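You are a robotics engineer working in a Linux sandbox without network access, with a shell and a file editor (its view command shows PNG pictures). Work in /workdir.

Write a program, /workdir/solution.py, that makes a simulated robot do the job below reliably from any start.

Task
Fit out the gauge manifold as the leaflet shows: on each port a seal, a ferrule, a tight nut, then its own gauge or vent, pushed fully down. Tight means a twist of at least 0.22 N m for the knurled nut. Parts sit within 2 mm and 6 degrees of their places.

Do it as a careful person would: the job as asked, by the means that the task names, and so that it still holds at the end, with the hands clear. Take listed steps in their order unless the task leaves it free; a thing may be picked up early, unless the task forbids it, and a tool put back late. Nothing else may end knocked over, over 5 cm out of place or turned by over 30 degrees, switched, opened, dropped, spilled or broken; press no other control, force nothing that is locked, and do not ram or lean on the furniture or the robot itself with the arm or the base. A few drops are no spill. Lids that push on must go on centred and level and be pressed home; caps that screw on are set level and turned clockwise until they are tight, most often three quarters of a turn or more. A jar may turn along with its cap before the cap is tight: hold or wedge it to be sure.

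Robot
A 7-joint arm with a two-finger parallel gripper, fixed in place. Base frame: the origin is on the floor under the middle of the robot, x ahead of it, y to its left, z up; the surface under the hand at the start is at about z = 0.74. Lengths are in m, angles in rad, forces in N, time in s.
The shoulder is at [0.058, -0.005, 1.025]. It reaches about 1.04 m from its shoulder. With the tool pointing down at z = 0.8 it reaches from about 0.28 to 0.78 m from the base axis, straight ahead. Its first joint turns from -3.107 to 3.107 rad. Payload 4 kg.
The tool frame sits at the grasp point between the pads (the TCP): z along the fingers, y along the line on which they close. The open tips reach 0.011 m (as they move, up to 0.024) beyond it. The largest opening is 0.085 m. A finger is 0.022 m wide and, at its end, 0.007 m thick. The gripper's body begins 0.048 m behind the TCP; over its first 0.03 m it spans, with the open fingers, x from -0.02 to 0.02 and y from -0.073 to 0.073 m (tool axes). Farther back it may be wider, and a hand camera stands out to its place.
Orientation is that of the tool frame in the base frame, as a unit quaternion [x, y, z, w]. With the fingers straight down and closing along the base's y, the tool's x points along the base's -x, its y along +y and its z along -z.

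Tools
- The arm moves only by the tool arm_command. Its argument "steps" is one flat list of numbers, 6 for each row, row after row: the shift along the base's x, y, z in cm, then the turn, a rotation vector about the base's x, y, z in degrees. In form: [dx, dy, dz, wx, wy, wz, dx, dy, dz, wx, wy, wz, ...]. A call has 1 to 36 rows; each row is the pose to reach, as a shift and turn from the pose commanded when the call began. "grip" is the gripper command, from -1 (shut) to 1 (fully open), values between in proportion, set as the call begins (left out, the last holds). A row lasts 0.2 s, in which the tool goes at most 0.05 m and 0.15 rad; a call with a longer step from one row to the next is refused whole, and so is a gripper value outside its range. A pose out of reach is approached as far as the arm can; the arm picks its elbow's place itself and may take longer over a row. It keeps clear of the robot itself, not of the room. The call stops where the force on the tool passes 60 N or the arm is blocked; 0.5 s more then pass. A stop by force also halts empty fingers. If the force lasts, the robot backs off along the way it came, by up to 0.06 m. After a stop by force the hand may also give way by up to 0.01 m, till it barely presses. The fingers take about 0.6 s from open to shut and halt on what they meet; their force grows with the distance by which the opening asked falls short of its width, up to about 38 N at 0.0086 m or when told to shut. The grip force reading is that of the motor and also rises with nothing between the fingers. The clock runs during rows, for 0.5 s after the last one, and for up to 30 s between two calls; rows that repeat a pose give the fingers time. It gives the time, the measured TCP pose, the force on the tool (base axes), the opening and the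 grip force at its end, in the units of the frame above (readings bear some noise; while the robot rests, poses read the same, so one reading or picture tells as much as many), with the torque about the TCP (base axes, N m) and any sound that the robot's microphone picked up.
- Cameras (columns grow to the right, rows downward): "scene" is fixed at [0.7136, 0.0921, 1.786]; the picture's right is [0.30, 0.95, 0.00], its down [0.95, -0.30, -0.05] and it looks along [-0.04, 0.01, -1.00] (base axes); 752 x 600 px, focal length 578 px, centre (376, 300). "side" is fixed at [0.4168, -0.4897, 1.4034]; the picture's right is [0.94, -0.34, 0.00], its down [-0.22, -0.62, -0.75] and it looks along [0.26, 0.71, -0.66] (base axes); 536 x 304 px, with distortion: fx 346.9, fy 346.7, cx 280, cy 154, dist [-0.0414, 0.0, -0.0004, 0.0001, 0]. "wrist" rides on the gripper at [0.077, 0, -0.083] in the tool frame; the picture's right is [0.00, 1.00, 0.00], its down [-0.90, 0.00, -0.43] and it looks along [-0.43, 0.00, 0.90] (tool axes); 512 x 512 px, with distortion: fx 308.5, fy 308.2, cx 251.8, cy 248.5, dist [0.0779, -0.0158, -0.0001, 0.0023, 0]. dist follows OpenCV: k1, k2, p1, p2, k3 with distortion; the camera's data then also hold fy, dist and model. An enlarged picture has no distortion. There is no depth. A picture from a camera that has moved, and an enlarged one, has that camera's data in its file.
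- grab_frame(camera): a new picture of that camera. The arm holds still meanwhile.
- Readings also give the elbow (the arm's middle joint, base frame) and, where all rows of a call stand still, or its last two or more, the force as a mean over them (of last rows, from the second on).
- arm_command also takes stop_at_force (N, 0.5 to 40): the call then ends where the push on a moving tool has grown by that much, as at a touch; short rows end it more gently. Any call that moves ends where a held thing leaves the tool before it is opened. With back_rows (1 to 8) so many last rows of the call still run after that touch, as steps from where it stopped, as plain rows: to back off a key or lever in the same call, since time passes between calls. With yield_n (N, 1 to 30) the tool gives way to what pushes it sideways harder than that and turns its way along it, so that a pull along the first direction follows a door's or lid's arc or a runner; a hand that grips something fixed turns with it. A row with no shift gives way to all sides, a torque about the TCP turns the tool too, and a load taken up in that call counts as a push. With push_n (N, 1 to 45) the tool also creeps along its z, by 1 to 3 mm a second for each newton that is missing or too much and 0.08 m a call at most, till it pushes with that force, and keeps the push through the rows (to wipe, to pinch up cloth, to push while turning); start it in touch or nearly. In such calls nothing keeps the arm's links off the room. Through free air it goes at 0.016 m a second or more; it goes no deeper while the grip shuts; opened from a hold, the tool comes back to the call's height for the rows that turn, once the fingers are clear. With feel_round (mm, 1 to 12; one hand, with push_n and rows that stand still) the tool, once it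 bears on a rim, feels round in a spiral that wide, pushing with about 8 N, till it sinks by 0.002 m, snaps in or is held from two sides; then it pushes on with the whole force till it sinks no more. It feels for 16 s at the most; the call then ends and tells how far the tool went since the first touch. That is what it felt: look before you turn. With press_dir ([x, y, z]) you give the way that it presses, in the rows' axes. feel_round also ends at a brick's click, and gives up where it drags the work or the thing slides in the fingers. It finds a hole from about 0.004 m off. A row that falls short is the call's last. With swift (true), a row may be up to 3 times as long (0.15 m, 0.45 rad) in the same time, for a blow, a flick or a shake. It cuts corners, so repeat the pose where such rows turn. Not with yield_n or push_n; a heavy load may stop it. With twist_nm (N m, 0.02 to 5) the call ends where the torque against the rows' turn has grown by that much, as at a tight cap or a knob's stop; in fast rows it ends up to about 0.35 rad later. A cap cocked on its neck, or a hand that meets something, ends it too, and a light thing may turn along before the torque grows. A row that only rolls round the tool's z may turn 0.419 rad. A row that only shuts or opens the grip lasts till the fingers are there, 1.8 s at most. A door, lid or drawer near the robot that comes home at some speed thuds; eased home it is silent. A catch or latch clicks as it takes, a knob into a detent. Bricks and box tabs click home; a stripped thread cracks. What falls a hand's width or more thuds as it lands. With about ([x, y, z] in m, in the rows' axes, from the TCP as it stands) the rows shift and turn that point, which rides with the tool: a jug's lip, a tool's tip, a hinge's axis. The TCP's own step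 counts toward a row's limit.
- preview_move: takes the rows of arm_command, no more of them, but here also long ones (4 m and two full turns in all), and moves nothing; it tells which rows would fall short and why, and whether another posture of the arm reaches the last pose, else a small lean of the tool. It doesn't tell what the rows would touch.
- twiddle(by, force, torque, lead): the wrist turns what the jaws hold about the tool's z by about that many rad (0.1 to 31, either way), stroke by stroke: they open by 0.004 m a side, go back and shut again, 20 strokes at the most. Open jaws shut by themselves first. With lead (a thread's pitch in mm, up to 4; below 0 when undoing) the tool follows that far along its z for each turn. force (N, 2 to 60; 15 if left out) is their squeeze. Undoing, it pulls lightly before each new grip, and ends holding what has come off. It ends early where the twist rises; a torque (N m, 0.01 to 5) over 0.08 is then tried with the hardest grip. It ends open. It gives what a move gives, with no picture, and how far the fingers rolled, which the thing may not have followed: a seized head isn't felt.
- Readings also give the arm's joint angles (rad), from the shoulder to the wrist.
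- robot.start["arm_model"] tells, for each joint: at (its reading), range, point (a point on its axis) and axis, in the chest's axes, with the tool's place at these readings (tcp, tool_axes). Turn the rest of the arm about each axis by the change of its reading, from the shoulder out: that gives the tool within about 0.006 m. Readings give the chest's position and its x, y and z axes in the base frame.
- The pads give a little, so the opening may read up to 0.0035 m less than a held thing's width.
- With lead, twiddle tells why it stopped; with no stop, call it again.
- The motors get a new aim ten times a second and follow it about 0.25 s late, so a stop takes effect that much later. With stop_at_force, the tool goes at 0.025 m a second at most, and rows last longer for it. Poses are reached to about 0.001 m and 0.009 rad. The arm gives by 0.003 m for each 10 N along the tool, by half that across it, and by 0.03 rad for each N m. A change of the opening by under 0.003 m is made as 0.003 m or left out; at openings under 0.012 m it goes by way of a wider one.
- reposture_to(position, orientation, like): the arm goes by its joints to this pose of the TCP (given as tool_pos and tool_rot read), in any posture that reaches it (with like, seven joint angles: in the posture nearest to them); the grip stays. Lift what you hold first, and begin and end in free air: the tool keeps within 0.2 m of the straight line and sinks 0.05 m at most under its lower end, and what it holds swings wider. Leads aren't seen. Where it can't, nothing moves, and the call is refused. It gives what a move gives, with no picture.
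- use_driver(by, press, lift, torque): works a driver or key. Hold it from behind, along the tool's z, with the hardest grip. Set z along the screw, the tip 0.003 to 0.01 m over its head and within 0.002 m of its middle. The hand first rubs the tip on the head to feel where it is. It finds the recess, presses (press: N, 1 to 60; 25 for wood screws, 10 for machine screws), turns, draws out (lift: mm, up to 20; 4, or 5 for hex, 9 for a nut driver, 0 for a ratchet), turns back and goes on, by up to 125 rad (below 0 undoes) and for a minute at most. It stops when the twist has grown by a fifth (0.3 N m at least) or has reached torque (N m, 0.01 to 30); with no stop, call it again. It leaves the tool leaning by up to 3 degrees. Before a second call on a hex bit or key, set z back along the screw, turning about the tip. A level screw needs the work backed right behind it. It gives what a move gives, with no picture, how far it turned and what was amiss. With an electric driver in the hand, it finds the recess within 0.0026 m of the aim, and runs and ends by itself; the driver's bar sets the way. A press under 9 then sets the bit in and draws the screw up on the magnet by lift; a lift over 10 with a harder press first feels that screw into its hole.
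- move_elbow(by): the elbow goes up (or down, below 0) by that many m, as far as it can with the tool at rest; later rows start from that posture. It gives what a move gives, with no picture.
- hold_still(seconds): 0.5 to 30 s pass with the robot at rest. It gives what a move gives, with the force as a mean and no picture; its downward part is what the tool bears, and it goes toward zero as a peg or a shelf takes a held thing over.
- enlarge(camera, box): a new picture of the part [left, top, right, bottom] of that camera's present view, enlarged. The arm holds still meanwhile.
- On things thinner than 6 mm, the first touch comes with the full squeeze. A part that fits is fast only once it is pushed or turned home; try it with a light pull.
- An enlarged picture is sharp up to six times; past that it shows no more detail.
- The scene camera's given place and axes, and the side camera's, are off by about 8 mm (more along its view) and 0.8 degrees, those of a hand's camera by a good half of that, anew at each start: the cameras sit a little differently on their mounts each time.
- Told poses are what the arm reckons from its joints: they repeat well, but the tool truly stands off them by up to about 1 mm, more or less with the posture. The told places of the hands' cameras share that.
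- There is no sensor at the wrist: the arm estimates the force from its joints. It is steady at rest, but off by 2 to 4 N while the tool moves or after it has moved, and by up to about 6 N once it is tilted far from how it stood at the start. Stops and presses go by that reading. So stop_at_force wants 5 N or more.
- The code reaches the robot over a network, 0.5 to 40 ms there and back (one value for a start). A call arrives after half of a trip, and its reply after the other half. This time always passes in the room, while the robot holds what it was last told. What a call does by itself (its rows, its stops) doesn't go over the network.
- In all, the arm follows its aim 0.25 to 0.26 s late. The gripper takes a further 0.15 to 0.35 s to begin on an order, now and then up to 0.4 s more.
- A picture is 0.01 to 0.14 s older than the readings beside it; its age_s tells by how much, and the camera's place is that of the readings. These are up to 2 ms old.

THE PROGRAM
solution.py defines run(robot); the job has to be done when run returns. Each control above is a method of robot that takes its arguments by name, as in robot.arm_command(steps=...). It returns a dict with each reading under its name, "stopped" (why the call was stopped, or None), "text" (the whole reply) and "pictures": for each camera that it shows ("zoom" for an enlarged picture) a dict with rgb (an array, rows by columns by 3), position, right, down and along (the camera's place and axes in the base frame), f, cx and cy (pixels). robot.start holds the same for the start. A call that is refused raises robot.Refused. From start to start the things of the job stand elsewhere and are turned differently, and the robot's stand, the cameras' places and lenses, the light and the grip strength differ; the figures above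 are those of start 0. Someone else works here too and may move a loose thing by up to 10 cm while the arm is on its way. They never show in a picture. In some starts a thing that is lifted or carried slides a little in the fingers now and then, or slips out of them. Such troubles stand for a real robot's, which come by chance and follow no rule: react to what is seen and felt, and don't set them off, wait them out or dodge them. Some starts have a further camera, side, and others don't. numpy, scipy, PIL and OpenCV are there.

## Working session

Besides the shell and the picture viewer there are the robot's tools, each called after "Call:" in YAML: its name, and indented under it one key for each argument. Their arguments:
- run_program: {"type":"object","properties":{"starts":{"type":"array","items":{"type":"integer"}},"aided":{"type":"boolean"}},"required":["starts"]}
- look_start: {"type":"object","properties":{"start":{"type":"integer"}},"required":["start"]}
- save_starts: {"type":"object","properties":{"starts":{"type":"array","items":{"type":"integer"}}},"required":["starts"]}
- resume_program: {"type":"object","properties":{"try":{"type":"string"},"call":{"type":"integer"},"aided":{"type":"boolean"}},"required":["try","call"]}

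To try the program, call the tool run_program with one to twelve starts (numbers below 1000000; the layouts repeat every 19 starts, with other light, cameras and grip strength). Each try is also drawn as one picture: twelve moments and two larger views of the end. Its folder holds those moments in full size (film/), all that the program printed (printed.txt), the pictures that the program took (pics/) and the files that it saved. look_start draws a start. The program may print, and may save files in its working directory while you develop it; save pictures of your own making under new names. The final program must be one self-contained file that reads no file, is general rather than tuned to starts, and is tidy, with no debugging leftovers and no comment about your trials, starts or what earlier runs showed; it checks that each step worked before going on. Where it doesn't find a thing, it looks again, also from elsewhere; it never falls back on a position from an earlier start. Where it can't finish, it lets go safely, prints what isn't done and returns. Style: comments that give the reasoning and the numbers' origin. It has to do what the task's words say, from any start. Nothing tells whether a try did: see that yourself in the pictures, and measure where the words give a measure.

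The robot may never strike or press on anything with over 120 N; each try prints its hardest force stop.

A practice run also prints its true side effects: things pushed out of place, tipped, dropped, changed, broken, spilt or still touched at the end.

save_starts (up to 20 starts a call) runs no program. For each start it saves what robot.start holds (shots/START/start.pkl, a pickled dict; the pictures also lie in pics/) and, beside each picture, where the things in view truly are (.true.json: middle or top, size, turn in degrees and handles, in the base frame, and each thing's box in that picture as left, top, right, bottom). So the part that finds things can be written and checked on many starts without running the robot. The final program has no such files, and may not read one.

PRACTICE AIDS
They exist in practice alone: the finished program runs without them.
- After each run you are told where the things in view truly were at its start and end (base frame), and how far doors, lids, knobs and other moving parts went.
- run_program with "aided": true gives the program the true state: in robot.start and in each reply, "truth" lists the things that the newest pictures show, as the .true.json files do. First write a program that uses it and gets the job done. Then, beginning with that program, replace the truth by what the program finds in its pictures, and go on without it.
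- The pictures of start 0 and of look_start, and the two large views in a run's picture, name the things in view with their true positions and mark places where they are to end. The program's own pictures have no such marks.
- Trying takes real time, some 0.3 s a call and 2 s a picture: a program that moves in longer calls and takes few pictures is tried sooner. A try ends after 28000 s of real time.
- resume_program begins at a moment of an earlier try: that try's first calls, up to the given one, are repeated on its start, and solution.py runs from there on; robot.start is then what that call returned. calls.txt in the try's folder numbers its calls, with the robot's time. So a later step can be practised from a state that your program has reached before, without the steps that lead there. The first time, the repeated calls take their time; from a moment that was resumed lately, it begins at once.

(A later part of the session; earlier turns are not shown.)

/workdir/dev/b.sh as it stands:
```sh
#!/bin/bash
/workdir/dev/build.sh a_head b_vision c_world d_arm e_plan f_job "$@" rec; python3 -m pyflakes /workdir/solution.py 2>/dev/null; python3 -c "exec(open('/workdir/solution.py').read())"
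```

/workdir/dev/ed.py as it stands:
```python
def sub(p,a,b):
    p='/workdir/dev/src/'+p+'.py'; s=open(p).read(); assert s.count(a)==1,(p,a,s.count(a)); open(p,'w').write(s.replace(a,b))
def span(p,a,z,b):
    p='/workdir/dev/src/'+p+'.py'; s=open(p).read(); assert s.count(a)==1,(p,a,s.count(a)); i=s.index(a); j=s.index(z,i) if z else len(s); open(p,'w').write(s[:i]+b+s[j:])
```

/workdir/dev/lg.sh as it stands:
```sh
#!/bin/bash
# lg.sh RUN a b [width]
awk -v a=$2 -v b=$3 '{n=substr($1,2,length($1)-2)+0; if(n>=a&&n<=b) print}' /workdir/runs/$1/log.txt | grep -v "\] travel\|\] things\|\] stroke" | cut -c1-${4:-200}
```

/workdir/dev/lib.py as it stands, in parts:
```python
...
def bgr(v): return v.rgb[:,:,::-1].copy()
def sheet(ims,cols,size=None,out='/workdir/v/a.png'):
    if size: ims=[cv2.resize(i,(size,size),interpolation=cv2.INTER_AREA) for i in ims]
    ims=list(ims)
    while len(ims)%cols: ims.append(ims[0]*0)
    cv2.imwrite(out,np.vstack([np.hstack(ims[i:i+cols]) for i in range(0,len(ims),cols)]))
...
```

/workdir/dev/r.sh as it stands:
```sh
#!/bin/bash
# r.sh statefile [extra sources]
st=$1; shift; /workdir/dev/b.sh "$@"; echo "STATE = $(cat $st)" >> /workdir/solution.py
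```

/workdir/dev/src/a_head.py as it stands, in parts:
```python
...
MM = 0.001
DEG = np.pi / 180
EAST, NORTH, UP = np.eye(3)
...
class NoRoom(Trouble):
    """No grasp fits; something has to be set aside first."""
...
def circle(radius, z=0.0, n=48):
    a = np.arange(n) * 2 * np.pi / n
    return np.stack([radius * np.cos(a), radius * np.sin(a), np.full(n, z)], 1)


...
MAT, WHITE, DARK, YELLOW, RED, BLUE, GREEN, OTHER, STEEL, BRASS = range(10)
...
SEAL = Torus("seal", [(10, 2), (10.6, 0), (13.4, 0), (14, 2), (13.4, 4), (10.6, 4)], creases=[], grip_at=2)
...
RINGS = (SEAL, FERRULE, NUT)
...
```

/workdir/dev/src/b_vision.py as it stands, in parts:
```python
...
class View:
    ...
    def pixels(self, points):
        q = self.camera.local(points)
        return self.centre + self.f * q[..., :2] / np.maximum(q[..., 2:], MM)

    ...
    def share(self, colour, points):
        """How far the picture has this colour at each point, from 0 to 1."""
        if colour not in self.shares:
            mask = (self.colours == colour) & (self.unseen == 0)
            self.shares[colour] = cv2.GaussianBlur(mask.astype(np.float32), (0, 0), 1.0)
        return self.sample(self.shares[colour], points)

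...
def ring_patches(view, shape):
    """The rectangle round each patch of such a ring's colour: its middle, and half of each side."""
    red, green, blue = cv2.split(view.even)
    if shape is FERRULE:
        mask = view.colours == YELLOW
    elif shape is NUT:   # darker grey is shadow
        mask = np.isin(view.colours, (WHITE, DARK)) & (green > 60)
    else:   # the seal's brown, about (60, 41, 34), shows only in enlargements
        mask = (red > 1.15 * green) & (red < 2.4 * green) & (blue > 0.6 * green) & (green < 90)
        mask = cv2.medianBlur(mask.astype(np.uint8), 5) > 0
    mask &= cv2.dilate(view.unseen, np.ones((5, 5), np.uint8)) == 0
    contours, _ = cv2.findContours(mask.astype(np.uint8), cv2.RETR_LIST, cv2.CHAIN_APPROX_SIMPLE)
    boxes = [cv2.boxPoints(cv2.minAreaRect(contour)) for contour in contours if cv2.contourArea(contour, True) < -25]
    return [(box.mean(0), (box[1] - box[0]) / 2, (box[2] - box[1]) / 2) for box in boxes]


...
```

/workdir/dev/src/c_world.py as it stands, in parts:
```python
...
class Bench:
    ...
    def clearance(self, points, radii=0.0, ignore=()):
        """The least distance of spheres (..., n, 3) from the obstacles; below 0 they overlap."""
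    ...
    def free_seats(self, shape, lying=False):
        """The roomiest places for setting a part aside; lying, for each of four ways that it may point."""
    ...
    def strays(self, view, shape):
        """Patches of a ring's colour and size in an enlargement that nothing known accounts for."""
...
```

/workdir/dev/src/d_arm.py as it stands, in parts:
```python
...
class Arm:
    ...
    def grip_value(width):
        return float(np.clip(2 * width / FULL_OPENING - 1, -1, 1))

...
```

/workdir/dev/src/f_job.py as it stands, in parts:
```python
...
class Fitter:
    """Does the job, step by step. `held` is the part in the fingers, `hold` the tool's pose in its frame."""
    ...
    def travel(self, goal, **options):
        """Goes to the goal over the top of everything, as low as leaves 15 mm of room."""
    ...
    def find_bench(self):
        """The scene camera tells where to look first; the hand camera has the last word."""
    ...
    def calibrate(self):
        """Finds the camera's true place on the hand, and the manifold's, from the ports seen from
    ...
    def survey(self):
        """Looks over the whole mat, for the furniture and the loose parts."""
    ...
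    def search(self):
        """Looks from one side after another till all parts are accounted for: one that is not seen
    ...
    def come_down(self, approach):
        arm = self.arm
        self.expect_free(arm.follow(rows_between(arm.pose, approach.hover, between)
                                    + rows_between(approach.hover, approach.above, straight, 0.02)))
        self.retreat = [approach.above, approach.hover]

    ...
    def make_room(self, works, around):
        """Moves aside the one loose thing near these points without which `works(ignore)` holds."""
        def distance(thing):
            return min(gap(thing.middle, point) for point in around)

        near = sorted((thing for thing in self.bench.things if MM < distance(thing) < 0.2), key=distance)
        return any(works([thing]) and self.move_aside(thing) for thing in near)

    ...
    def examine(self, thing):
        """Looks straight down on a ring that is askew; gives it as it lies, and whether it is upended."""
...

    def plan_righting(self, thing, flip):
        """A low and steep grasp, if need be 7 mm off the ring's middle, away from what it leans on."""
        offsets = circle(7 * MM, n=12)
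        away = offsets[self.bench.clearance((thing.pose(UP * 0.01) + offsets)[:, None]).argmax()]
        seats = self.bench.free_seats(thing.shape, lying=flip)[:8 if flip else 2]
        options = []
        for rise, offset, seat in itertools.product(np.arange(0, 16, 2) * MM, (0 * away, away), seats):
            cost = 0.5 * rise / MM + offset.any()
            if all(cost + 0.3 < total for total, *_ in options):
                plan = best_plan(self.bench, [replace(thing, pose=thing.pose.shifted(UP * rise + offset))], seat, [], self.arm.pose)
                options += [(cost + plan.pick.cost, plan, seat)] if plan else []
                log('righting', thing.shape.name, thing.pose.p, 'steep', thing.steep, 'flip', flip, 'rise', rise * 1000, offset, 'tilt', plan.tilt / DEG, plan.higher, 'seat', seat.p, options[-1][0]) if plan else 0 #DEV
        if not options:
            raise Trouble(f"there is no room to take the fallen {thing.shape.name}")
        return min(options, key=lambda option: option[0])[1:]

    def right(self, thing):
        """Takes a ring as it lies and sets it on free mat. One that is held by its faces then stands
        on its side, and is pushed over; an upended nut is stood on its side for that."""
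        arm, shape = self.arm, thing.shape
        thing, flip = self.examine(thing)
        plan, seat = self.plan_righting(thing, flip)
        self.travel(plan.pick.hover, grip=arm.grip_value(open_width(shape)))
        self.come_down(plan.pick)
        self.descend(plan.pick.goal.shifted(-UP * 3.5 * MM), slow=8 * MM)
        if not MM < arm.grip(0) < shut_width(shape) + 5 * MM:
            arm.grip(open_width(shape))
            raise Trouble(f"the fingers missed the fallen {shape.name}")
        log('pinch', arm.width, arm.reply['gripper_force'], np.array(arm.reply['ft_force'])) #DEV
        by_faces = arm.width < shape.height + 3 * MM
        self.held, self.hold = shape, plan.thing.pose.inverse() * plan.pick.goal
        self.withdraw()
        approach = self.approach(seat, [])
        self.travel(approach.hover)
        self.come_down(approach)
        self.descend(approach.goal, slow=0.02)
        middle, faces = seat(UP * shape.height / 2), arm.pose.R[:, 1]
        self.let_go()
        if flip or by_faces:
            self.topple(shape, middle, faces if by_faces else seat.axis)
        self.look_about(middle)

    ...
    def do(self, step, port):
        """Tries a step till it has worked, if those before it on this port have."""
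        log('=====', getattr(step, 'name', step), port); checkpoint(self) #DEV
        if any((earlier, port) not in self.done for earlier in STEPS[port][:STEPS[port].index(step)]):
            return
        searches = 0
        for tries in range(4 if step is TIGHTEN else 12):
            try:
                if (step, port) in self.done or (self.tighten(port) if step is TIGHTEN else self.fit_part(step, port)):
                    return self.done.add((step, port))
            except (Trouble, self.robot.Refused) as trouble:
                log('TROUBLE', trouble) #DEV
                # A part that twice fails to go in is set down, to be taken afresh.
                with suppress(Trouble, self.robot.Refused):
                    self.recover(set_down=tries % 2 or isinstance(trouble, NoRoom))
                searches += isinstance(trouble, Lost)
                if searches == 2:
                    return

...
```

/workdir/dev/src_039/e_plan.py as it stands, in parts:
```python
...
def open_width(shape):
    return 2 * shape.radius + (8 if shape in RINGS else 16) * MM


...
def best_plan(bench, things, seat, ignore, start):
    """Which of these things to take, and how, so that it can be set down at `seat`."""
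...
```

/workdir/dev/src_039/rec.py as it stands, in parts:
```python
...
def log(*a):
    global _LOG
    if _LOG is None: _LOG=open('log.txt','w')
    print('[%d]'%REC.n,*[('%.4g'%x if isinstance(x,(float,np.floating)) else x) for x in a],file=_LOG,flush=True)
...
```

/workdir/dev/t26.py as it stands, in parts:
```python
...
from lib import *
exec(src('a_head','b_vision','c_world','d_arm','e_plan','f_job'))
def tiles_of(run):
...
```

Call:
run_program:
  starts: [90,94,59,60,76,81]
  aided: true

```text
start 90: the program ran to its end; ended at 96 s after 112 calls; force stops 0; side effects: none; picture: runs/041_start90/film.png
truly, at the start (base frame, m): rubber seal middle [0.627, -0.187, 0.757], turned -93.0 degrees; brass ferrule middle [0.568, 0.089, 0.745], turned 124.0 degrees; thermal gauge middle [0.545, 0.254, 0.794], turned -43.0 degrees; rubber seal middle [0.63, -0.127, 0.757], turned -93.0 degrees; brass ferrule middle [0.519, 0.056, 0.745], turned 5.0 degrees; thermocouple gauge middle [0.558, 0.423, 0.793], turned -57.0 degrees; rubber seal middle [0.567, -0.184, 0.757], turned -93.0 degrees; brass ferrule middle [0.581, 0.349, 0.745], turned -104.0 degrees; cold cathode gauge middle [0.749, 0.149, 0.795], turned -83.0 degrees; rubber seal middle [0.57, -0.124, 0.757], turned -93.0 degrees; brass ferrule middle [0.854, 0.237, 0.745], turned -164.0 degrees; vent fitting middle [0.639, 0.261, 0.786], turned 131.0 degrees; knurled nut middle [0.493, -0.151, 0.749], turned 15.0 degrees; knurled nut middle [0.47, -0.275, 0.749], turned 122.0 degrees; knurled nut middle [0.75, -0.144, 0.749], turned 36.0 degrees; knurled nut middle [0.561, -0.261, 0.749], turned -123.0 degrees
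truly, at the end (base frame, m): rubber seal middle [0.627, -0.187, 0.757], turned -93.0 degrees; brass ferrule middle [0.568, 0.089, 0.745], turned 124.0 degrees; thermal gauge middle [0.545, 0.254, 0.794], turned -43.0 degrees; rubber seal middle [0.63, -0.127, 0.757], turned -93.0 degrees; brass ferrule middle [0.519, 0.056, 0.745], turned 5.0 degrees; thermocouple gauge middle [0.558, 0.423, 0.793], turned -57.0 degrees; rubber seal middle [0.567, -0.184, 0.757], turned -93.0 degrees; brass ferrule middle [0.581, 0.349, 0.745], turned -104.0 degrees; cold cathode gauge middle [0.749, 0.149, 0.795], turned -83.0 degrees; rubber seal middle [0.57, -0.124, 0.757], turned -93.0 degrees; brass ferrule middle [0.854, 0.237, 0.745], turned -164.0 degrees; vent fitting middle [0.639, 0.261, 0.786], turned 131.0 degrees; knurled nut middle [0.493, -0.151, 0.749], turned 15.0 degrees; knurled nut middle [0.47, -0.275, 0.749], turned 122.0 degrees; knurled nut middle [0.75, -0.144, 0.749], turned 36.0 degrees; knurled nut middle [0.561, -0.261, 0.749], turned -123.0 degrees
Not done on port 1 from the end cap: seal, ferrule, nut, tightening, vent fitting
Not done on port 2 from the end cap: seal, ferrule, nut, tightening, cold cathode gauge
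Not done on port 3 from the end cap: seal, ferrule, nut, tightening, thermocouple gauge
Not done on port 4 from the end cap: seal, ferrule, nut, tightening, thermal gauge
calls 112 wall 111

start 94: the program ran to its end; ended at 94 s after 112 calls; force stops 0; side effects: none; picture: runs/041_start94/film.png
truly, at the start (base frame, m): rubber seal middle [0.701, -0.187, 0.757], turned -102.0 degrees; brass ferrule middle [0.516, 0.282, 0.745], turned 55.0 degrees; thermal gauge middle [0.877, 0.398, 0.794], turned 172.0 degrees; rubber seal middle [0.713, -0.128, 0.757], turned -102.0 degrees; brass ferrule middle [0.473, 0.199, 0.745], turned 87.0 degrees; thermocouple gauge middle [0.717, 0.548, 0.793], turned -31.0 degrees; rubber seal middle [0.643, -0.175, 0.757], turned -102.0 degrees; brass ferrule middle [0.484, 0.392, 0.745], turned 139.0 degrees; cold cathode gauge middle [0.564, 0.197, 0.795], turned -106.0 degrees; rubber seal middle [0.655, -0.116, 0.757], turned -102.0 degrees; brass ferrule middle [0.805, 0.418, 0.745], turned 121.0 degrees; vent fitting middle [0.722, 0.137, 0.786], turned -58.0 degrees; knurled nut middle [0.579, 0.106, 0.749], turned 151.0 degrees; knurled nut middle [0.791, -0.284, 0.749], turned 144.0 degrees; knurled nut middle [0.567, -0.132, 0.749], turned 129.0 degrees; knurled nut middle [0.507, 0.058, 0.749], turned 46.0 degrees
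truly, at the end (base frame, m): rubber seal middle [0.701, -0.187, 0.757], turned -102.0 degrees; brass ferrule middle [0.516, 0.282, 0.745], turned 55.0 degrees; thermal gauge middle [0.877, 0.398, 0.794], turned 172.0 degrees; rubber seal middle [0.713, -0.128, 0.757], turned -102.0 degrees; brass ferrule middle [0.473, 0.199, 0.745], turned 87.0 degrees; thermocouple gauge middle [0.717, 0.548, 0.793], turned -31.0 degrees; rubber seal middle [0.643, -0.175, 0.757], turned -102.0 degrees; brass ferrule middle [0.484, 0.392, 0.745], turned 139.0 degrees; cold cathode gauge middle [0.564, 0.197, 0.795], turned -106.0 degrees; rubber seal middle [0.655, -0.116, 0.757], turned -102.0 degrees; brass ferrule middle [0.805, 0.418, 0.745], turned 121.0 degrees; vent fitting middle [0.722, 0.137, 0.786], turned -58.0 degrees; knurled nut middle [0.579, 0.106, 0.749], turned 151.0 degrees; knurled nut middle [0.791, -0.284, 0.749], turned 144.0 degrees; knurled nut middle [0.567, -0.132, 0.749], turned 129.0 degrees; knurled nut middle [0.507, 0.058, 0.749], turned 46.0 degrees
Not done on port 1 from the end cap: seal, ferrule, nut, tightening, vent fitting
Not done on port 2 from the end cap: seal, ferrule, nut, tightening, cold cathode gauge
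Not done on port 3 from the end cap: seal, ferrule, nut, tightening, thermocouple gauge
Not done on port 4 from the end cap: seal, ferrule, nut, tightening, thermal gauge
calls 112 wall 109

start 59: the program ran to its end; ended at 95 s after 112 calls; force stops 0; side effects: none; picture: runs/041_start59/film.png
truly, at the start (base frame, m): rubber seal middle [0.702, -0.128, 0.757], turned -98.0 degrees; brass ferrule middle [0.421, 0.264, 0.745], turned 147.0 degrees; thermal gauge middle [0.691, 0.646, 0.794], turned 3.0 degrees; rubber seal middle [0.711, -0.068, 0.757], turned -98.0 degrees; brass ferrule middle [0.572, -0.065, 0.745], turned 161.0 degrees; thermocouple gauge middle [0.518, 0.265, 0.793], turned 33.0 degrees; rubber seal middle [0.643, -0.12, 0.757], turned -98.0 degrees; brass ferrule middle [0.468, 0.203, 0.745], turned 25.0 degrees; cold cathode gauge middle [0.808, 0.632, 0.795], turned 106.0 degrees; rubber seal middle [0.651, -0.06, 0.757], turned -98.0 degrees; brass ferrule middle [0.553, 0.413, 0.745], turned 172.0 degrees; vent fitting middle [0.542, 0.216, 0.754], turned 111.0 degrees; knurled nut middle [0.58, 0.026, 0.749], turned 101.0 degrees; knurled nut middle [0.726, 0.014, 0.749], turned 23.0 degrees; knurled nut middle [0.495, 0.12, 0.749], turned 173.0 degrees; knurled nut middle [0.542, -0.195, 0.749], turned 93.0 degrees
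truly, at the end (base frame, m): rubber seal middle [0.702, -0.128, 0.757], turned -98.0 degrees; brass ferrule middle [0.421, 0.264, 0.745], turned 147.0 degrees; thermal gauge middle [0.691, 0.646, 0.794], turned 3.0 degrees; rubber seal middle [0.711, -0.068, 0.757], turned -98.0 degrees; brass ferrule middle [0.572, -0.065, 0.745], turned 161.0 degrees; thermocouple gauge middle [0.518, 0.265, 0.793], turned 33.0 degrees; rubber seal middle [0.643, -0.12, 0.757], turned -98.0 degrees; brass ferrule middle [0.468, 0.203, 0.745], turned 25.0 degrees; cold cathode gauge middle [0.808, 0.632, 0.795], turned 106.0 degrees; rubber seal middle [0.651, -0.06, 0.757], turned -98.0 degrees; brass ferrule middle [0.553, 0.413, 0.745], turned 172.0 degrees; vent fitting middle [0.542, 0.216, 0.754], turned 111.0 degrees; knurled nut middle [0.58, 0.026, 0.749], turned 101.0 degrees; knurled nut middle [0.726, 0.014, 0.749], turned 23.0 degrees; knurled nut middle [0.495, 0.12, 0.749], turned 173.0 degrees; knurled nut middle [0.542, -0.195, 0.749], turned 93.0 degrees
Not done on port 1 from the end cap: seal, ferrule, nut, tightening, vent fitting
Not done on port 2 from the end cap: seal, ferrule, nut, tightening, cold cathode gauge
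Not done on port 3 from the end cap: seal, ferrule, nut, tightening, thermocouple gauge
Not done on port 4 from the end cap: seal, ferrule, nut, tightening, thermal gauge
calls 112 wall 112

start 60: the program ran to its end; ended at 96 s after 112 calls; force stops 0; side effects: none; picture: runs/041_start60/film.png
truly, at the start (base frame, m): rubber seal middle [0.357, -0.568, 0.757], turned -114.0 degrees; brass ferrule middle [0.44, -0.596, 0.745], turned -49.0 degrees; thermal gauge middle [0.844, -0.1, 0.794], turned 40.0 degrees; rubber seal middle [0.381, -0.514, 0.757], turned -114.0 degrees; brass ferrule middle [0.663, -0.26, 0.745], turned -14.0 degrees; thermocouple gauge middle [0.506, -0.257, 0.793], turned -128.0 degrees; rubber seal middle [0.302, -0.544, 0.757], turned -114.0 degrees; brass ferrule middle [0.503, -0.17, 0.745], turned 84.0 degrees; cold cathode gauge middle [0.614, -0.118, 0.795], turned -138.0 degrees; rubber seal middle [0.326, -0.489, 0.757], turned -114.0 degrees; brass ferrule middle [0.677, 0.014, 0.745], turned 135.0 degrees; vent fitting middle [0.6, -0.395, 0.786], turned -26.0 degrees; knurled nut middle [0.475, -0.321, 0.749], turned 120.0 degrees; knurled nut middle [0.403, -0.253, 0.749], turned -31.0 degrees; knurled nut middle [0.344, -0.369, 0.749], turned 110.0 degrees; knurled nut middle [0.256, -0.398, 0.749], turned -4.0 degrees
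truly, at the end (base frame, m): rubber seal middle [0.357, -0.568, 0.757], turned -114.0 degrees; brass ferrule middle [0.44, -0.596, 0.745], turned -49.0 degrees; thermal gauge middle [0.844, -0.1, 0.794], turned 40.0 degrees; rubber seal middle [0.381, -0.514, 0.757], turned -114.0 degrees; brass ferrule middle [0.663, -0.26, 0.745], turned -14.0 degrees; thermocouple gauge middle [0.506, -0.257, 0.793], turned -128.0 degrees; rubber seal middle [0.302, -0.544, 0.757], turned -114.0 degrees; brass ferrule middle [0.503, -0.17, 0.745], turned 84.0 degrees; cold cathode gauge middle [0.614, -0.118, 0.795], turned -138.0 degrees; rubber seal middle [0.326, -0.489, 0.757], turned -114.0 degrees; brass ferrule middle [0.677, 0.014, 0.745], turned 135.0 degrees; vent fitting middle [0.6, -0.395, 0.786], turned -26.0 degrees; knurled nut middle [0.475, -0.321, 0.749], turned 120.0 degrees; knurled nut middle [0.403, -0.253, 0.749], turned -31.0 degrees; knurled nut middle [0.344, -0.369, 0.749], turned 110.0 degrees; knurled nut middle [0.256, -0.398, 0.749], turned -4.0 degrees
Not done on port 1 from the end cap: seal, ferrule, nut, tightening, vent fitting
Not done on port 2 from the end cap: seal, ferrule, nut, tightening, cold cathode gauge
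Not done on port 3 from the end cap: seal, ferrule, nut, tightening, thermocouple gauge
Not done on port 4 from the end cap: seal, ferrule, nut, tightening, thermal gauge
calls 112 wall 109

start 76: the program ran to its end; ended at 94 s after 112 calls; force stops 0; side effects: none; picture: runs/041_start76/film.png
truly, at the start (base frame, m): rubber seal middle [0.741, -0.128, 0.757], turned -98.0 degrees; brass ferrule middle [0.728, 0.136, 0.745], turned 113.0 degrees; thermal gauge middle [0.585, 0.206, 0.794], turned 79.0 degrees; rubber seal middle [0.749, -0.069, 0.757], turned -98.0 degrees; brass ferrule middle [0.511, 0.061, 0.745], turned -15.0 degrees; thermocouple gauge middle [0.634, 0.291, 0.793], turned 178.0 degrees; rubber seal middle [0.682, -0.12, 0.757], turned -98.0 degrees; brass ferrule middle [0.571, 0.437, 0.745], turned 134.0 degrees; cold cathode gauge middle [0.795, 0.562, 0.795], turned -150.0 degrees; rubber seal middle [0.69, -0.061, 0.757], turned -98.0 degrees; brass ferrule middle [0.554, 0.274, 0.745], turned 85.0 degrees; vent fitting middle [0.812, 0.394, 0.786], turned 4.0 degrees; knurled nut middle [0.581, 0.083, 0.749], turned 25.0 degrees; knurled nut middle [0.777, 0.028, 0.749], turned -146.0 degrees; knurled nut middle [0.786, 0.15, 0.749], turned -101.0 degrees; knurled nut middle [0.575, -0.137, 0.749], turned -13.0 degrees
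truly, at the end (base frame, m): rubber seal middle [0.741, -0.128, 0.757], turned -98.0 degrees; brass ferrule middle [0.728, 0.136, 0.745], turned 113.0 degrees; thermal gauge middle [0.585, 0.206, 0.794], turned 79.0 degrees; rubber seal middle [0.749, -0.069, 0.757], turned -98.0 degrees; brass ferrule middle [0.511, 0.061, 0.745], turned -15.0 degrees; thermocouple gauge middle [0.634, 0.291, 0.793], turned 178.0 degrees; rubber seal middle [0.682, -0.12, 0.757], turned -98.0 degrees; brass ferrule middle [0.571, 0.437, 0.745], turned 134.0 degrees; cold cathode gauge middle [0.795, 0.562, 0.795], turned -150.0 degrees; rubber seal middle [0.69, -0.061, 0.757], turned -98.0 degrees; brass ferrule middle [0.554, 0.274, 0.745], turned 85.0 degrees; vent fitting middle [0.812, 0.394, 0.786], turned 4.0 degrees; knurled nut middle [0.581, 0.083, 0.749], turned 25.0 degrees; knurled nut middle [0.777, 0.028, 0.749], turned -146.0 degrees; knurled nut middle [0.786, 0.15, 0.749], turned -101.0 degrees; knurled nut middle [0.575, -0.137, 0.749], turned -13.0 degrees
Not done on port 1 from the end cap: seal, ferrule, nut, tightening, vent fitting
Not done on port 2 from the end cap: seal, ferrule, nut, tightening, cold cathode gauge
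Not done on port 3 from the end cap: seal, ferrule, nut, tightening, thermocouple gauge
Not done on port 4 from the end cap: seal, ferrule, nut, tightening, thermal gauge
calls 112 wall 106

start 81: the program ran to its end; ended at 107 s after 120 calls; force stops 0; side effects: none; picture: runs/041_start81/film.png
truly, at the start (base frame, m): rubber seal middle [0.684, -0.02, 0.757], turned -67.0 degrees; brass ferrule middle [0.518, 0.404, 0.745], turned -134.0 degrees; thermal gauge middle [0.5, 0.313, 0.794], turned -74.0 degrees; rubber seal middle [0.661, 0.035, 0.757], turned -67.0 degrees; brass ferrule middle [0.674, 0.223, 0.745], turned -33.0 degrees; thermocouple gauge middle [0.731, 0.253, 0.793], turned -19.0 degrees; rubber seal middle [0.629, -0.044, 0.757], turned -67.0 degrees; brass ferrule middle [0.61, 0.686, 0.745], turned 123.0 degrees; cold cathode gauge middle [0.484, 0.513, 0.795], turned -116.0 degrees; rubber seal middle [0.605, 0.011, 0.757], turned -67.0 degrees; brass ferrule middle [0.755, 0.587, 0.745], turned -171.0 degrees; vent fitting middle [0.421, 0.324, 0.786], turned 111.0 degrees; knurled nut middle [0.686, 0.116, 0.749], turned -146.0 degrees; knurled nut middle [0.517, -0.073, 0.749], turned 29.0 degrees; knurled nut middle [0.477, 0.194, 0.749], turned -145.0 degrees; knurled nut middle [0.692, -0.133, 0.749], turned 149.0 degrees
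truly, at the end (base frame, m): rubber seal middle [0.684, -0.02, 0.757], turned -67.0 degrees; brass ferrule middle [0.518, 0.404, 0.745], turned -134.0 degrees; thermal gauge middle [0.5, 0.313, 0.794], turned -74.0 degrees; rubber seal middle [0.661, 0.035, 0.757], turned -67.0 degrees; brass ferrule middle [0.674, 0.223, 0.745], turned -33.0 degrees; thermocouple gauge middle [0.731, 0.253, 0.793], turned -19.0 degrees; rubber seal middle [0.629, -0.044, 0.757], turned -67.0 degrees; brass ferrule middle [0.61, 0.686, 0.745], turned 123.0 degrees; cold cathode gauge middle [0.484, 0.513, 0.795], turned -116.0 degrees; rubber seal middle [0.605, 0.011, 0.757], turned -67.0 degrees; brass ferrule middle [0.755, 0.587, 0.745], turned -171.0 degrees; vent fitting middle [0.421, 0.324, 0.786], turned 111.0 degrees; knurled nut middle [0.686, 0.116, 0.749], turned -146.0 degrees; knurled nut middle [0.517, -0.073, 0.749], turned 29.0 degrees; knurled nut middle [0.477, 0.194, 0.749], turned -145.0 degrees; knurled nut middle [0.692, -0.133, 0.749], turned 149.0 degrees
Not done on port 1 from the end cap: seal, ferrule, nut, tightening, vent fitting
Not done on port 2 from the end cap: seal, ferrule, nut, tightening, cold cathode gauge
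Not done on port 3 from the end cap: seal, ferrule, nut, tightening, thermocouple gauge
Not done on port 4 from the end cap: seal, ferrule, nut, tightening, thermal gauge
calls 120 wall 114
```

```bash
cd /workdir; grep -h "touch\|ridges\| cal " runs/041_*/log.txt | cut -c1-110; cat > dev/t27.py <<'E'
import sys; sys.path.insert(0,'dev')
from t26 import *
ims=[]
for run in [r[5:] for r in sorted(glob.glob(f'runs/{sys.argv[1]}*'))]:
    T=tiles_of(run)
    for shape in RINGS:
        t=time.time()
        for k,b,mk in T:
            v=mk()
            for s in b.strays(v,shape):
                print(run,k,shape.name,s.middle,s.steep, 'mat',v.share(MAT,s.middle+circle(0.03)).mean().round(2))
                im=cv2.getRectSubPix(bgr(v),(160,160),tuple(map(float,v.pixels(s.middle+UP*0.005)))); im=cv2.resize(im,(200,200)); cv2.putText(im,f'{run[-2:]} {k} {shape.name}',(5,20),0,0.6,(0,0,255),2); ims.append(im)
    print(run,'t',time.time()-t)
sheet(ims[:40],8)
E
python3 dev/t27.py 041
```

```text
[24] touch -0.9348
[24] cal [  -2.38    0.75    3.56    4.1    -7.26   -2.17  634.53  208.82  739.06 1568.73] miss [-0.  -0.   0.
[27] ridges [(78, -0.02), (172, 2.34)]
[24] touch 0.562
[24] cal [   2.69   -0.74    6.39   -1.93   -3.25    0.12  527.37 -371.19  740.56  786.83] miss [-0.1  0.   0.
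[27] ridges [(66, -0.01), (156, 2.49)]
[24] touch 0.06298
[24] cal [   1.79    1.9    -7.5     6.54   -8.33   -4.25  684.68  160.47  740.06 1571.27] miss [ 0.   0.   0.
[27] ridges [(82, -0.09), (172, 2.38)]
[24] touch 0.06487
[24] cal [  -1.62    1.59    0.03    3.7    -1.91   -4.04  635.52  259.83  740.06 1570.77] miss [-0.1  0.   0.
[27] ridges [(113, -0.06), (-157, 2.22)]
[24] touch 0.6622
[24] cal [   3.36   -0.55    5.74   -4.63    1.01    4.72  685.15   60.42  740.66 1569.83] miss [ 0.  -0.  -0.
[27] ridges [(87, 0.03), (177, 2.01)]
[24] touch 0.8622
[24] cal [  -0.98   -3.42    1.96    0.8    -7.61   -0.1   685.52  110.99  740.86 1571.12] miss [-0.   0.   0.
[27] ridges [(78, -0.17), (168, 2.23)]
041_start59 50 ferrule [0.61  0.842 0.744] True mat 0.0
041_start59 53 nut [0.636 0.637 0.748] False mat 0.44
041_start59 t 0.6475183963775635
041_start60 99 nut [ 0.185 -0.352  0.75 ] True mat 0.49
041_start60 t 0.6158514022827148
041_start76 53 nut [0.698 0.589 0.749] True mat 0.45
041_start76 95 nut [0.553 0.592 0.749] True mat 0.43
041_start76 t 0.6327719688415527
041_start81 45 ferrule [0.659 0.226 0.767] True mat 0.43
041_start81 74 ferrule [0.66  0.216 0.77 ] True mat 0.32
041_start81 75 ferrule [0.66  0.216 0.77 ] True mat 0.29
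041_start81 87 ferrule [0.659 0.232 0.768] True mat 0.4
041_start81 t 0.6353514194488525
041_start90 95 nut [0.429 0.33  0.75 ] True mat 0.42
041_start90 98 nut [ 0.69  -0.369  0.75 ] True mat 0.48
041_start90 t 0.6336195468902588
041_start94 95 nut [0.551 0.543 0.75 ] True mat 0.42
041_start94 t 0.6333351135253906
```

View /workdir/v/a.png

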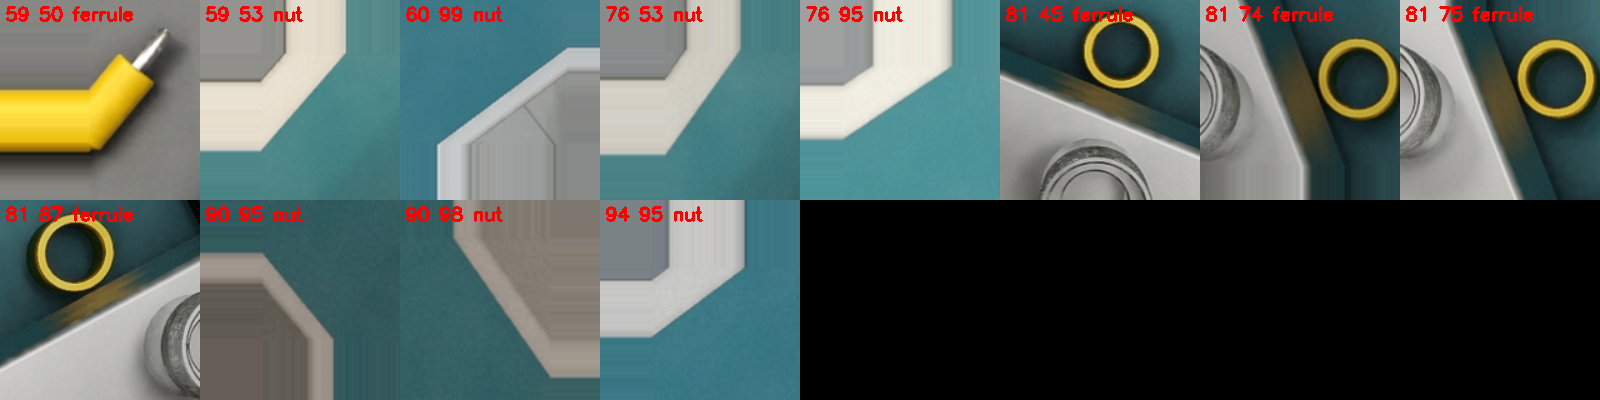

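```bash
cd /workdir; python3 - <<'E'
import sys; sys.path.insert(0,'dev')
from ed import *
sub('b_vision',"""    boxes = [cv2.boxPoints(cv2.minAreaRect(contour)) for contour in contours if cv2.contourArea(contour, True) < -25]
""","""    boxes = [cv2.boxPoints(cv2.minAreaRect(contour)) for contour in contours
             if cv2.contourArea(contour, True) < -25 and 0 < contour.min() and contour.max() < len(mask) - 1]
""")
sub('b_vision','''"""The rectangle round each patch of such a ring's colour: its middle, and half of each side."""''','''"""The rectangle round each whole patch of such a ring's colour: its middle, and half of each side."""''')
E
cat dev/t23.py; python3 dev/t23.py 035 036 038 039 | tail -40 | cut -c1-200
```

```text
import sys,re; sys.path.insert(0,'dev')
from lib import *
from drops import light
for run in [r[5:] for a in sys.argv[1:] for r in sorted(glob.glob(f'runs/{a}*')) if os.path.exists(r+'/rec.pkl')]:
    L=[l for l in open(f'runs/{run}/log.txt') if 'travel' not in l]; R=None; out=[]
    for i,l in enumerate(L):
        if '] hold seal' in l and '] port' in L[i+1] and 'descend' in L[i+2]:
            R=R or light(run); n=int(re.match(r'\[(\d+)',L[i+2])[1]); p=np.array(R[n][2]['tool_pos'])
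            s=''
            for j in (n,n+1,n+2,n+3):
                T=[t for t in R[j][2].get('truth') or [] if t['name']=='rubber seal' and np.linalg.norm(np.array(t['centre'])[:2]-p[:2])<0.02]
                s+=' %s'%('-' if not T else '%.0f/%d'%(T[0]['centre'][2]*1000-800,min(T[0]['tilt'],180-T[0]['tilt'])))
            ok=any('inspect seal [0. 0. 0.]' in x for x in L[i+3:i+6])
            out.append('%s z%.1f f%.0f w%.1f>%.1f%s'%('' if ok else '**',p[2]*1000-800,R[n][2]['ft_force'][2],R[n][2]['width']*1000,R[n+1][2].get('width',0)*1000,s))
    if out: print(run[:3],run[9:],' |'.join(out))
036 41  z40.9 f-0 w13.3>14.8 19/1 11/0 11/0 11/0 | z40.1 f2 w13.3>14.0 19/3 11/0 11/0 11/0
036 42  z41.0 f1 w12.7>13.7 19/0 11/0 11/0 11/0 | z40.9 f-0 w12.7>13.7 19/1 11/0 11/0 11/0 | z41.8 f2 w12.3>12.7 19/1 11/0 11/0 11/0 | z41.5 f1 w12.3>13.3 19/1 11/0 11/0 11/0
036 43  z40.5 f0 w13.2>13.9 19/1 11/0 11/0 11/0 | z40.8 f1 w13.2>13.9 19/2 11/0 11/0 11/0 | z41.1 f1 w13.2>13.9 19/3 11/0 11/0 11/0 | z40.8 f1 w13.2>14.9 19/0 11/0 - -
036 44  z40.9 f2 w13.2>14.4 19/0 11/0 11/0 11/0 | z40.7 f2 w13.2>14.0 20/0 11/0 11/0 11/0 | z40.8 f2 w13.2>14.0 20/2 11/0 11/0 11/0 | z41.4 f1 w13.2>14.0 19/0 11/0 11/0 11/0
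036 45  z40.7 f0 w13.3>14.8 19/2 11/0 11/0 11/0 | z41.0 f-1 w13.3>14.8 19/0 11/0 11/0 11/0 | z40.8 f0 w13.3>14.8 20/3 11/0 11/0 11/0 | z40.9 f1 w13.3>14.0 19/0 11/0 11/0 11/0
036 46  z40.4 f2 w13.3>14.0 19/0 11/0 11/0 11/0 | z40.1 f2 w13.3>14.0 19/1 11/0 11/0 11/0
036 47  z40.8 f2 w13.2>14.0 20/1 11/0 11/0 11/0 | z41.3 f1 w13.2>14.0 19/3 11/0 11/0 11/0 | z40.5 f2 w13.2>14.3 19/1 11/0 11/0 11/0 | z40.8 f4 w13.2>13.7 20/2 11/0 11/0 11/0
036 48  z40.1 f-1 w13.7>14.9 19/1 11/0 11/0 11/0 | z40.3 f-2 w13.2>14.4 19/2 11/0 11/0 11/0 | z40.3 f-0 w13.7>14.4 19/0 11/0 11/0 11/0 | z40.5 f-2 w13.2>14.4 19/1 11/0 11/0 11/0
036 49  z41.3 f-1 w12.8>14.0 19/2 11/0 11/0 11/0 | z40.4 f-0 w12.8>14.0 20/0 11/0 11/0 11/0 | z41.8 f-2 w12.4>13.6 19/2 11/0 11/0 11/0 | z40.9 f-2 w12.8>14.0 18/0 11/0 11/0 11/0
036 50 ** z41.3 f1 w13.2>14.4 20/1 17/64 15/38 15/38 | z42.4 f1 w13.2>14.4 19/0 11/0 11/0 11/0 | z41.5 f3 w13.2>14.0 20/0 11/0 11/0 11/0 | z41.8 f-0 w12.8>14.0 18/2 11/0 - -
036 56  z39.6 f1 w13.3>14.4 19/1 11/0 11/0 11/0 | z40.7 f1 w13.3>14.4 19/0 11/0 11/0 11/0 | z40.0 f1 w12.9>14.0 19/0 11/0 11/0 11/0
036 59  z39.9 f1 w12.5>14.1 18/2 11/0 11/0 11/0 | z39.5 f1 w12.5>13.6 19/1 11/0 11/0 11/0 | z39.9 f1 w12.5>14.1 20/1 11/0 11/0 11/0
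038 57  z40.1 f-0 w13.0>13.7 20/2 11/0 11/0 11/0 | z40.2 f0 w13.0>14.0 20/0 11/0 11/0 11/0 | z40.1 f-1 w13.0>14.0 20/1 11/0 11/0 11/0 | z40.7 f-1 w13.0>13.7 18/2 11/0 11/0 11/0
038 58  z40.7 f5 w12.7>13.7 21/0 11/0 11/0 11/0 | z41.0 f1 w12.7>14.1 18/2 11/0 11/0 11/0 | z41.6 f2 w12.3>13.1 19/2 11/0 11/0 11/0 | z41.1 f5 w12.7>13.7 21/0 11/0 11/0 11/0
038 59  z39.4 f2 w12.8>13.6 19/2 11/0 11/0 11/0 | z39.2 f1 w12.8>13.6 20/2 11/0 11/0 11/0 | z39.3 f2 w12.8>13.6 19/2 11/0 11/0 11/0 | z39.0 f1 w12.8>13.6 19/2 11/0 11/0 11/0
038 60  z40.6 f3 w13.3>13.9 20/0 11/0 11/0 11/0 | z40.8 f3 w12.8>13.9 21/1 11/0 11/0 11/0 | z40.8 f4 w13.3>14.5 21/2 11/0 11/0 11/0 | z40.8 f1 w12.8>13.9 18/1 11/0 11/0 11/0
038 62  z40.9 f5 w13.2>14.4 20/0 11/0 11/0 11/0 |** z40.9 f5 w13.2>13.9 21/1 16/63 15/47 15/47 | z40.8 f4 w13.2>13.9 - - - - | z41.0 f3 w13.2>13.9 18/1 11/0 11/0 11/0 | z41.8 f3 w13.2>13.9 19/2 11/0 1
038 63  z40.7 f6 w12.8>14.1 21/1 11/0 11/0 11/0 | z40.8 f6 w12.8>13.6 21/2 11/0 11/0 11/0 | z40.5 f5 w12.8>13.6 21/0 11/0 11/0 11/0 | z40.3 f5 w12.8>14.1 20/1 11/0 11/0 11/0
038 64  z40.5 f3 w13.3>14.0 21/1 11/0 11/0 11/0 | z40.5 f3 w13.3>14.0 20/0 11/0 11/0 11/0 | z40.3 f3 w13.3>14.0 21/0 11/0 11/0 11/0 | z40.5 f2 w13.3>14.0 20/0 11/0 11/0 11/0
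038 65  z40.6 f3 w12.7>13.3 20/2 11/0 11/0 11/0 | z40.3 f4 w12.7>13.6 20/0 11/0 11/0 11/0 | z40.1 f0 w12.7>13.6 20/0 11/0 11/0 11/0 |** z39.9 f4 w12.7>13.6 21/4 16/66 16/50 16/50 | z41.1 f0 w13.3>14.3
038 66  z40.4 f3 w12.8>13.7 20/0 11/0 11/0 11/0 | z40.2 f0 w12.8>14.0 19/0 11/0 11/0 11/0 | z40.3 f2 w12.8>13.7 21/2 11/0 11/0 11/0 | z40.5 f1 w12.8>13.7 20/1 11/0 11/0 11/0
038 69  z40.4 f-0 w13.2>14.3 19/2 11/0 11/0 11/0 |** z40.4 f2 w13.2>14.3 21/0 17/78 17/76 16/60 |** z46.9 f-0 w10.3>10.8 26/46 26/46 27/46 82/46 | z40.6 f2 w13.2>14.3 20/1 11/0 11/0 11/0 | z41.7 f-0 w
038 71  z41.0 f4 w13.2>14.5 20/1 11/0 11/0 11/0 | z40.7 f2 w13.2>14.5 20/2 11/0 11/0 11/0 | z40.8 f4 w13.2>14.5 20/0 11/0 11/0 11/0 | z40.8 f2 w13.2>13.9 20/0 11/0 11/0 11/0
038 75  z40.4 f0 w13.2>13.7 20/0 11/0 11/0 11/0 | z40.4 f2 w13.2>13.7 20/2 11/0 11/0 11/0 | z40.8 f2 w12.8>14.1 20/2 11/0 11/0 11/0 | z41.0 f-1 w13.2>14.1 19/0 11/0 11/0 11/0
039 58  z41.3 f2 w12.7>14.1 20/2 11/0 11/0 11/0 | z40.6 f1 w12.7>14.1 19/0 11/0 11/0 11/0 | z41.0 f2 w12.7>14.1 19/1 11/0 11/0 11/0 | z40.8 f2 w12.7>13.7 20/0 11/0 11/0 11/0
039 59  z40.8 f2 w12.8>13.6 19/2 11/0 11/0 11/0 | z40.1 f2 w12.8>13.6 18/2 11/0 11/0 11/0 | z40.3 f2 w12.5>13.6 19/0 11/0 11/0 11/0 |** z42.9 f2 w13.6>13.6 - - - - | z40.6 f1 w12.5>13.6 19/1 11/0 11/0
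039 61  z40.3 f0 w13.2>14.4 19/1 11/0 11/0 11/0 | z40.5 f1 w13.2>14.4 20/1 11/0 11/0 11/0 | z40.0 f1 w13.2>14.4 19/0 11/0 11/0 11/0 | z41.3 f1 w13.2>14.9 19/1 11/0 11/0 11/0
039 67  z40.6 f1 w12.9>13.9 19/2 11/0 11/0 11/0 | z40.4 f1 w13.2>14.5 20/0 11/0 11/0 11/0 | z40.1 f-0 w13.2>13.9 20/0 11/0 11/0 11/0 | z40.3 f1 w13.2>13.9 19/2 11/0 11/0 11/0
039 68  z40.6 f3 w12.7>13.7 20/1 11/0 11/0 11/0 | z40.6 f2 w12.7>13.9 20/0 11/0 11/0 11/0 | z41.0 f0 w13.2>13.9 19/2 11/0 11/0 11/0 | z41.0 f1 w12.7>13.7 20/1 11/0 11/0 11/0
039 70  z40.3 f1 w12.9>14.0 19/2 11/0 11/0 11/0 | z40.4 f2 w12.9>14.3 20/2 11/0 11/0 11/0 | z40.1 f0 w13.2>14.0 19/2 11/0 11/0 11/0 | z40.5 f-0 w13.2>14.0 19/0 11/0 11/0 11/0
039 72  z40.5 f0 w12.8>13.7 19/2 11/0 11/0 11/0 | z40.6 f0 w12.8>13.7 19/2 11/0 11/0 11/0 | z40.5 f2 w12.8>13.7 19/2 11/0 11/0 11/0 |** z40.3 f3 w12.8>13.7 20/4 - - -
039 73  z40.8 f2 w13.3>14.4 19/0 11/0 11/0 11/0 | z40.7 f2 w13.3>14.4 19/0 11/0 11/0 11/0 | z40.8 f5 w13.3>14.4 20/0 11/0 11/0 11/0 | z41.0 f2 w13.3>14.0 20/1 11/0 11/0 11/0
039 74  z40.7 f-0 w12.7>13.7 19/2 11/0 11/0 11/0 | z40.7 f-0 w12.7>13.9 19/2 11/0 11/0 11/0 | z40.2 f1 w12.7>13.2 19/0 11/0 11/0 11/0 | z40.7 f-1 w12.7>13.9 19/2 11/0 11/0 11/0
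039 88  z40.8 f2 w13.1>14.4 19/0 11/0 11/0 11/0 | z40.5 f4 w13.1>14.4 20/0 11/0 11/0 11/0 | z40.6 f3 w13.1>14.4 19/0 11/0 11/0 11/0 | z40.4 f3 w13.1>14.0 20/0 11/0 11/0 11/0
039 94  z40.5 f3 w12.7>13.6 20/4 11/0 11/0 11/0 | z41.3 f1 w12.7>13.9 20/0 11/0 11/0 11/0 | z40.7 f3 w12.7>13.9 20/0 11/0 11/0 11/0 | z41.3 f2 w12.4>13.6 19/1 11/0 11/0 11/0
```

```bash
cd /workdir; cat > dev/src/x13.py <<'E'

def _work(self):
    if self.bench is None:
        self.find_bench(); self.calibrate(); self.survey(); self.search()
    for port in range(4): self.do(SEAL, port)
Fitter.work = _work
E
dev/r.sh runs/039_start72/state_0354.txt x13
```

```text
(no output)
```

Call:
resume_program:
  try: "039_start72"
  call: 121
  aided: true

```text
start 72: the program ran to its end; ended at 1153 s after 650 calls; force stops 0; side effects: none; picture: runs/042_start72/film.png
truly, at the start (base frame, m): rubber seal middle [0.727, -0.2, 0.757], turned -99.0 degrees; brass ferrule middle [0.55, -0.07, 0.745], turned -33.0 degrees; thermal gauge middle [0.64, 0.527, 0.794], turned -82.0 degrees; rubber seal middle [0.736, -0.141, 0.757], turned -99.0 degrees; brass ferrule middle [0.563, 0.079, 0.745], turned -140.0 degrees; thermocouple gauge middle [0.576, 0.234, 0.793], turned -18.0 degrees; rubber seal middle [0.668, -0.191, 0.757], turned -99.0 degrees; brass ferrule middle [0.766, 0.221, 0.745], turned 42.0 degrees; cold cathode gauge middle [0.755, 0.302, 0.795], turned -104.0 degrees; rubber seal middle [0.677, -0.132, 0.757], turned -99.0 degrees; brass ferrule middle [0.483, 0.323, 0.745], turned -24.0 degrees; vent fitting middle [0.495, 0.424, 0.786], turned 6.0 degrees; knurled nut middle [0.461, -0.043, 0.749], turned 99.0 degrees; knurled nut middle [0.633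, 0.099, 0.749], turned -66.0 degrees; knurled nut middle [0.553, -0.154, 0.749], turned 163.0 degrees; knurled nut middle [0.566, 0.001, 0.749], turned -30.0 degrees
truly, at the end (base frame, m): rubber seal middle [0.685, 0.149, 0.811], turned -88.0 degrees; brass ferrule middle [0.55, -0.07, 0.745], turned -33.0 degrees; thermal gauge middle [0.64, 0.527, 0.794], turned -82.0 degrees; rubber seal middle [0.685, -0.01, 0.811], turned -100.0 degrees; brass ferrule middle [0.563, 0.079, 0.745], turned -140.0 degrees; thermocouple gauge middle [0.576, 0.234, 0.793], turned -18.0 degrees; rubber seal middle [0.685, 0.07, 0.811], turned -98.0 degrees; brass ferrule middle [0.766, 0.221, 0.745], turned 42.0 degrees; cold cathode gauge middle [0.755, 0.302, 0.795], turned -104.0 degrees; rubber seal middle [0.653, 0.132, 0.753], turned 77.0 degrees; brass ferrule middle [0.483, 0.323, 0.745], turned -24.0 degrees; vent fitting middle [0.495, 0.424, 0.786], turned 6.0 degrees; knurled nut middle [0.461, -0.043, 0.749], turned 99.0 degrees; knurled nut middle [0.633, 0.099, 0.749], turned -66.0 degrees; knurled nut middle [0.553, -0.154, 0.749], turned 163.0 degrees; knurled nut middle [0.566, 0.001, 0.749], turned -30.0 degrees
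Not done on port 1 from the end cap: ferrule, nut, tightening, vent fitting
Not done on port 2 from the end cap: ferrule, nut, tightening, cold cathode gauge
Not done on port 3 from the end cap: ferrule, nut, tightening, thermocouple gauge
Not done on port 4 from the end cap: seal, ferrule, nut, tightening, thermal gauge
calls 649 wall 1141
```

```bash
cd /workdir; dev/lg.sh 042_start72 0 130 200 | grep -v "strays seal \[\]" | head -30
```

```text
[0] ===== seal 0
[0] ===== seal 1
[0] ===== seal 2
[0] ===== seal 3
[2] seal 0 0
[2] inspect seal None
[36] strays seal [(array([0.6523, 0.1348, 0.74  ]), -102, np.True_)]
[50] strays seal [(array([0.6558, 0.1319, 0.74  ]), -121, np.True_)]
[50] search [] [('seal', array([0.6558, 0.1319, 0.742 ]))]
[52] strays seal [(array([0.6531, 0.1311, 0.74  ]), -96, np.True_)]
[52] TROUBLE there is no room to take the fallen seal
[56] seal 0 0
[56] inspect seal None
[90] strays seal [(array([0.6521, 0.1337, 0.74  ]), -103, np.True_)]
[104] strays seal [(array([0.6557, 0.1318, 0.74  ]), -110, np.True_)]
[104] search [] [('seal', array([0.6557, 0.1318, 0.742 ]))]
[106] strays seal [(array([0.6531, 0.1313, 0.74  ]), -96, np.True_)]
[106] TROUBLE there is no room to take the fallen seal
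[110] seal 0 0
[110] inspect seal None
```

```bash
cd /workdir; python3 - <<'E'
import sys; sys.path.insert(0,'dev')
from ed import *
span('f_job','    def plan_righting(self, thing, flip):','        self.travel(plan.pick.hover, grip=arm.grip_value(open_width(shape)))\n        self.come_down(plan.pick)','''    def plan_righting(self, thing, flip, ignore=()):
        """A low and steep grasp, if need be 7 mm off the ring's middle, away from what it leans on.
        Gives the plan and the place where the ring is to go, or nothing."""
        offsets = circle(7 * MM, n=12)
        away = offsets[self.bench.clearance((thing.pose(UP * 0.01) + offsets)[:, None], ignore=ignore).argmax()]
        seats = self.bench.free_seats(thing.shape, lying=flip)[:8 if flip else 2]
        options = []
        for rise, offset, seat in itertools.product(np.arange(0, 16, 2) * MM, (0 * away, away), seats):
            cost = 0.5 * rise / MM + offset.any()
            if all(cost + 0.3 < total for total, *_ in options):
                shifted = replace(thing, pose=thing.pose.shifted(UP * rise + offset))
                plan = best_plan(self.bench, [shifted], seat, ignore, self.arm.pose)
                options += [(cost + plan.pick.cost, plan, seat)] if plan else []
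                log('righting', thing.shape.name, thing.pose.p, 'steep', thing.steep, 'flip', flip, 'rise', rise * 1000, offset, 'tilt', plan.tilt / DEG, plan.higher, 'seat', seat.p, options[-1][0]) if plan else 0 #DEV
        return min(options, key=lambda option: option[0], default=())[1:]

    def right(self, thing):
        """Takes a ring as it lies and sets it on free mat. One that is held by its faces then stands
        on its side, and is pushed over; an upended nut is stood on its side for that."""
        arm, shape = self.arm, thing.shape
        thing, flip = self.examine(thing)
        choice = self.plan_righting(thing, flip)
        if not choice:
            self.bench.things.append(thing)
            if not self.make_room(lambda ignore: self.plan_righting(thing, flip, [thing, *ignore]), [thing.middle]):
                raise NoRoom(f"there is no room to take the fallen {shape.name}")
            return
        plan, seat = choice
''')
E
dev/r.sh runs/039_start72/state_0354.txt x13
```

```text
(no output)
```

```bash
cd /workdir; python3 - <<'E'
import sys; sys.path.insert(0,'dev')
from ed import *
sub('f_job',"        searches = 0\n","        dead_ends = 0\n")
sub('f_job',"""                searches += isinstance(trouble, Lost)
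                if searches == 2:
""","""                dead_ends += isinstance(trouble, (Lost, NoRoom))
                if dead_ends == 3:
""")
E
dev/r.sh runs/039_start72/state_0354.txt x13
```

```text
(no output)
```

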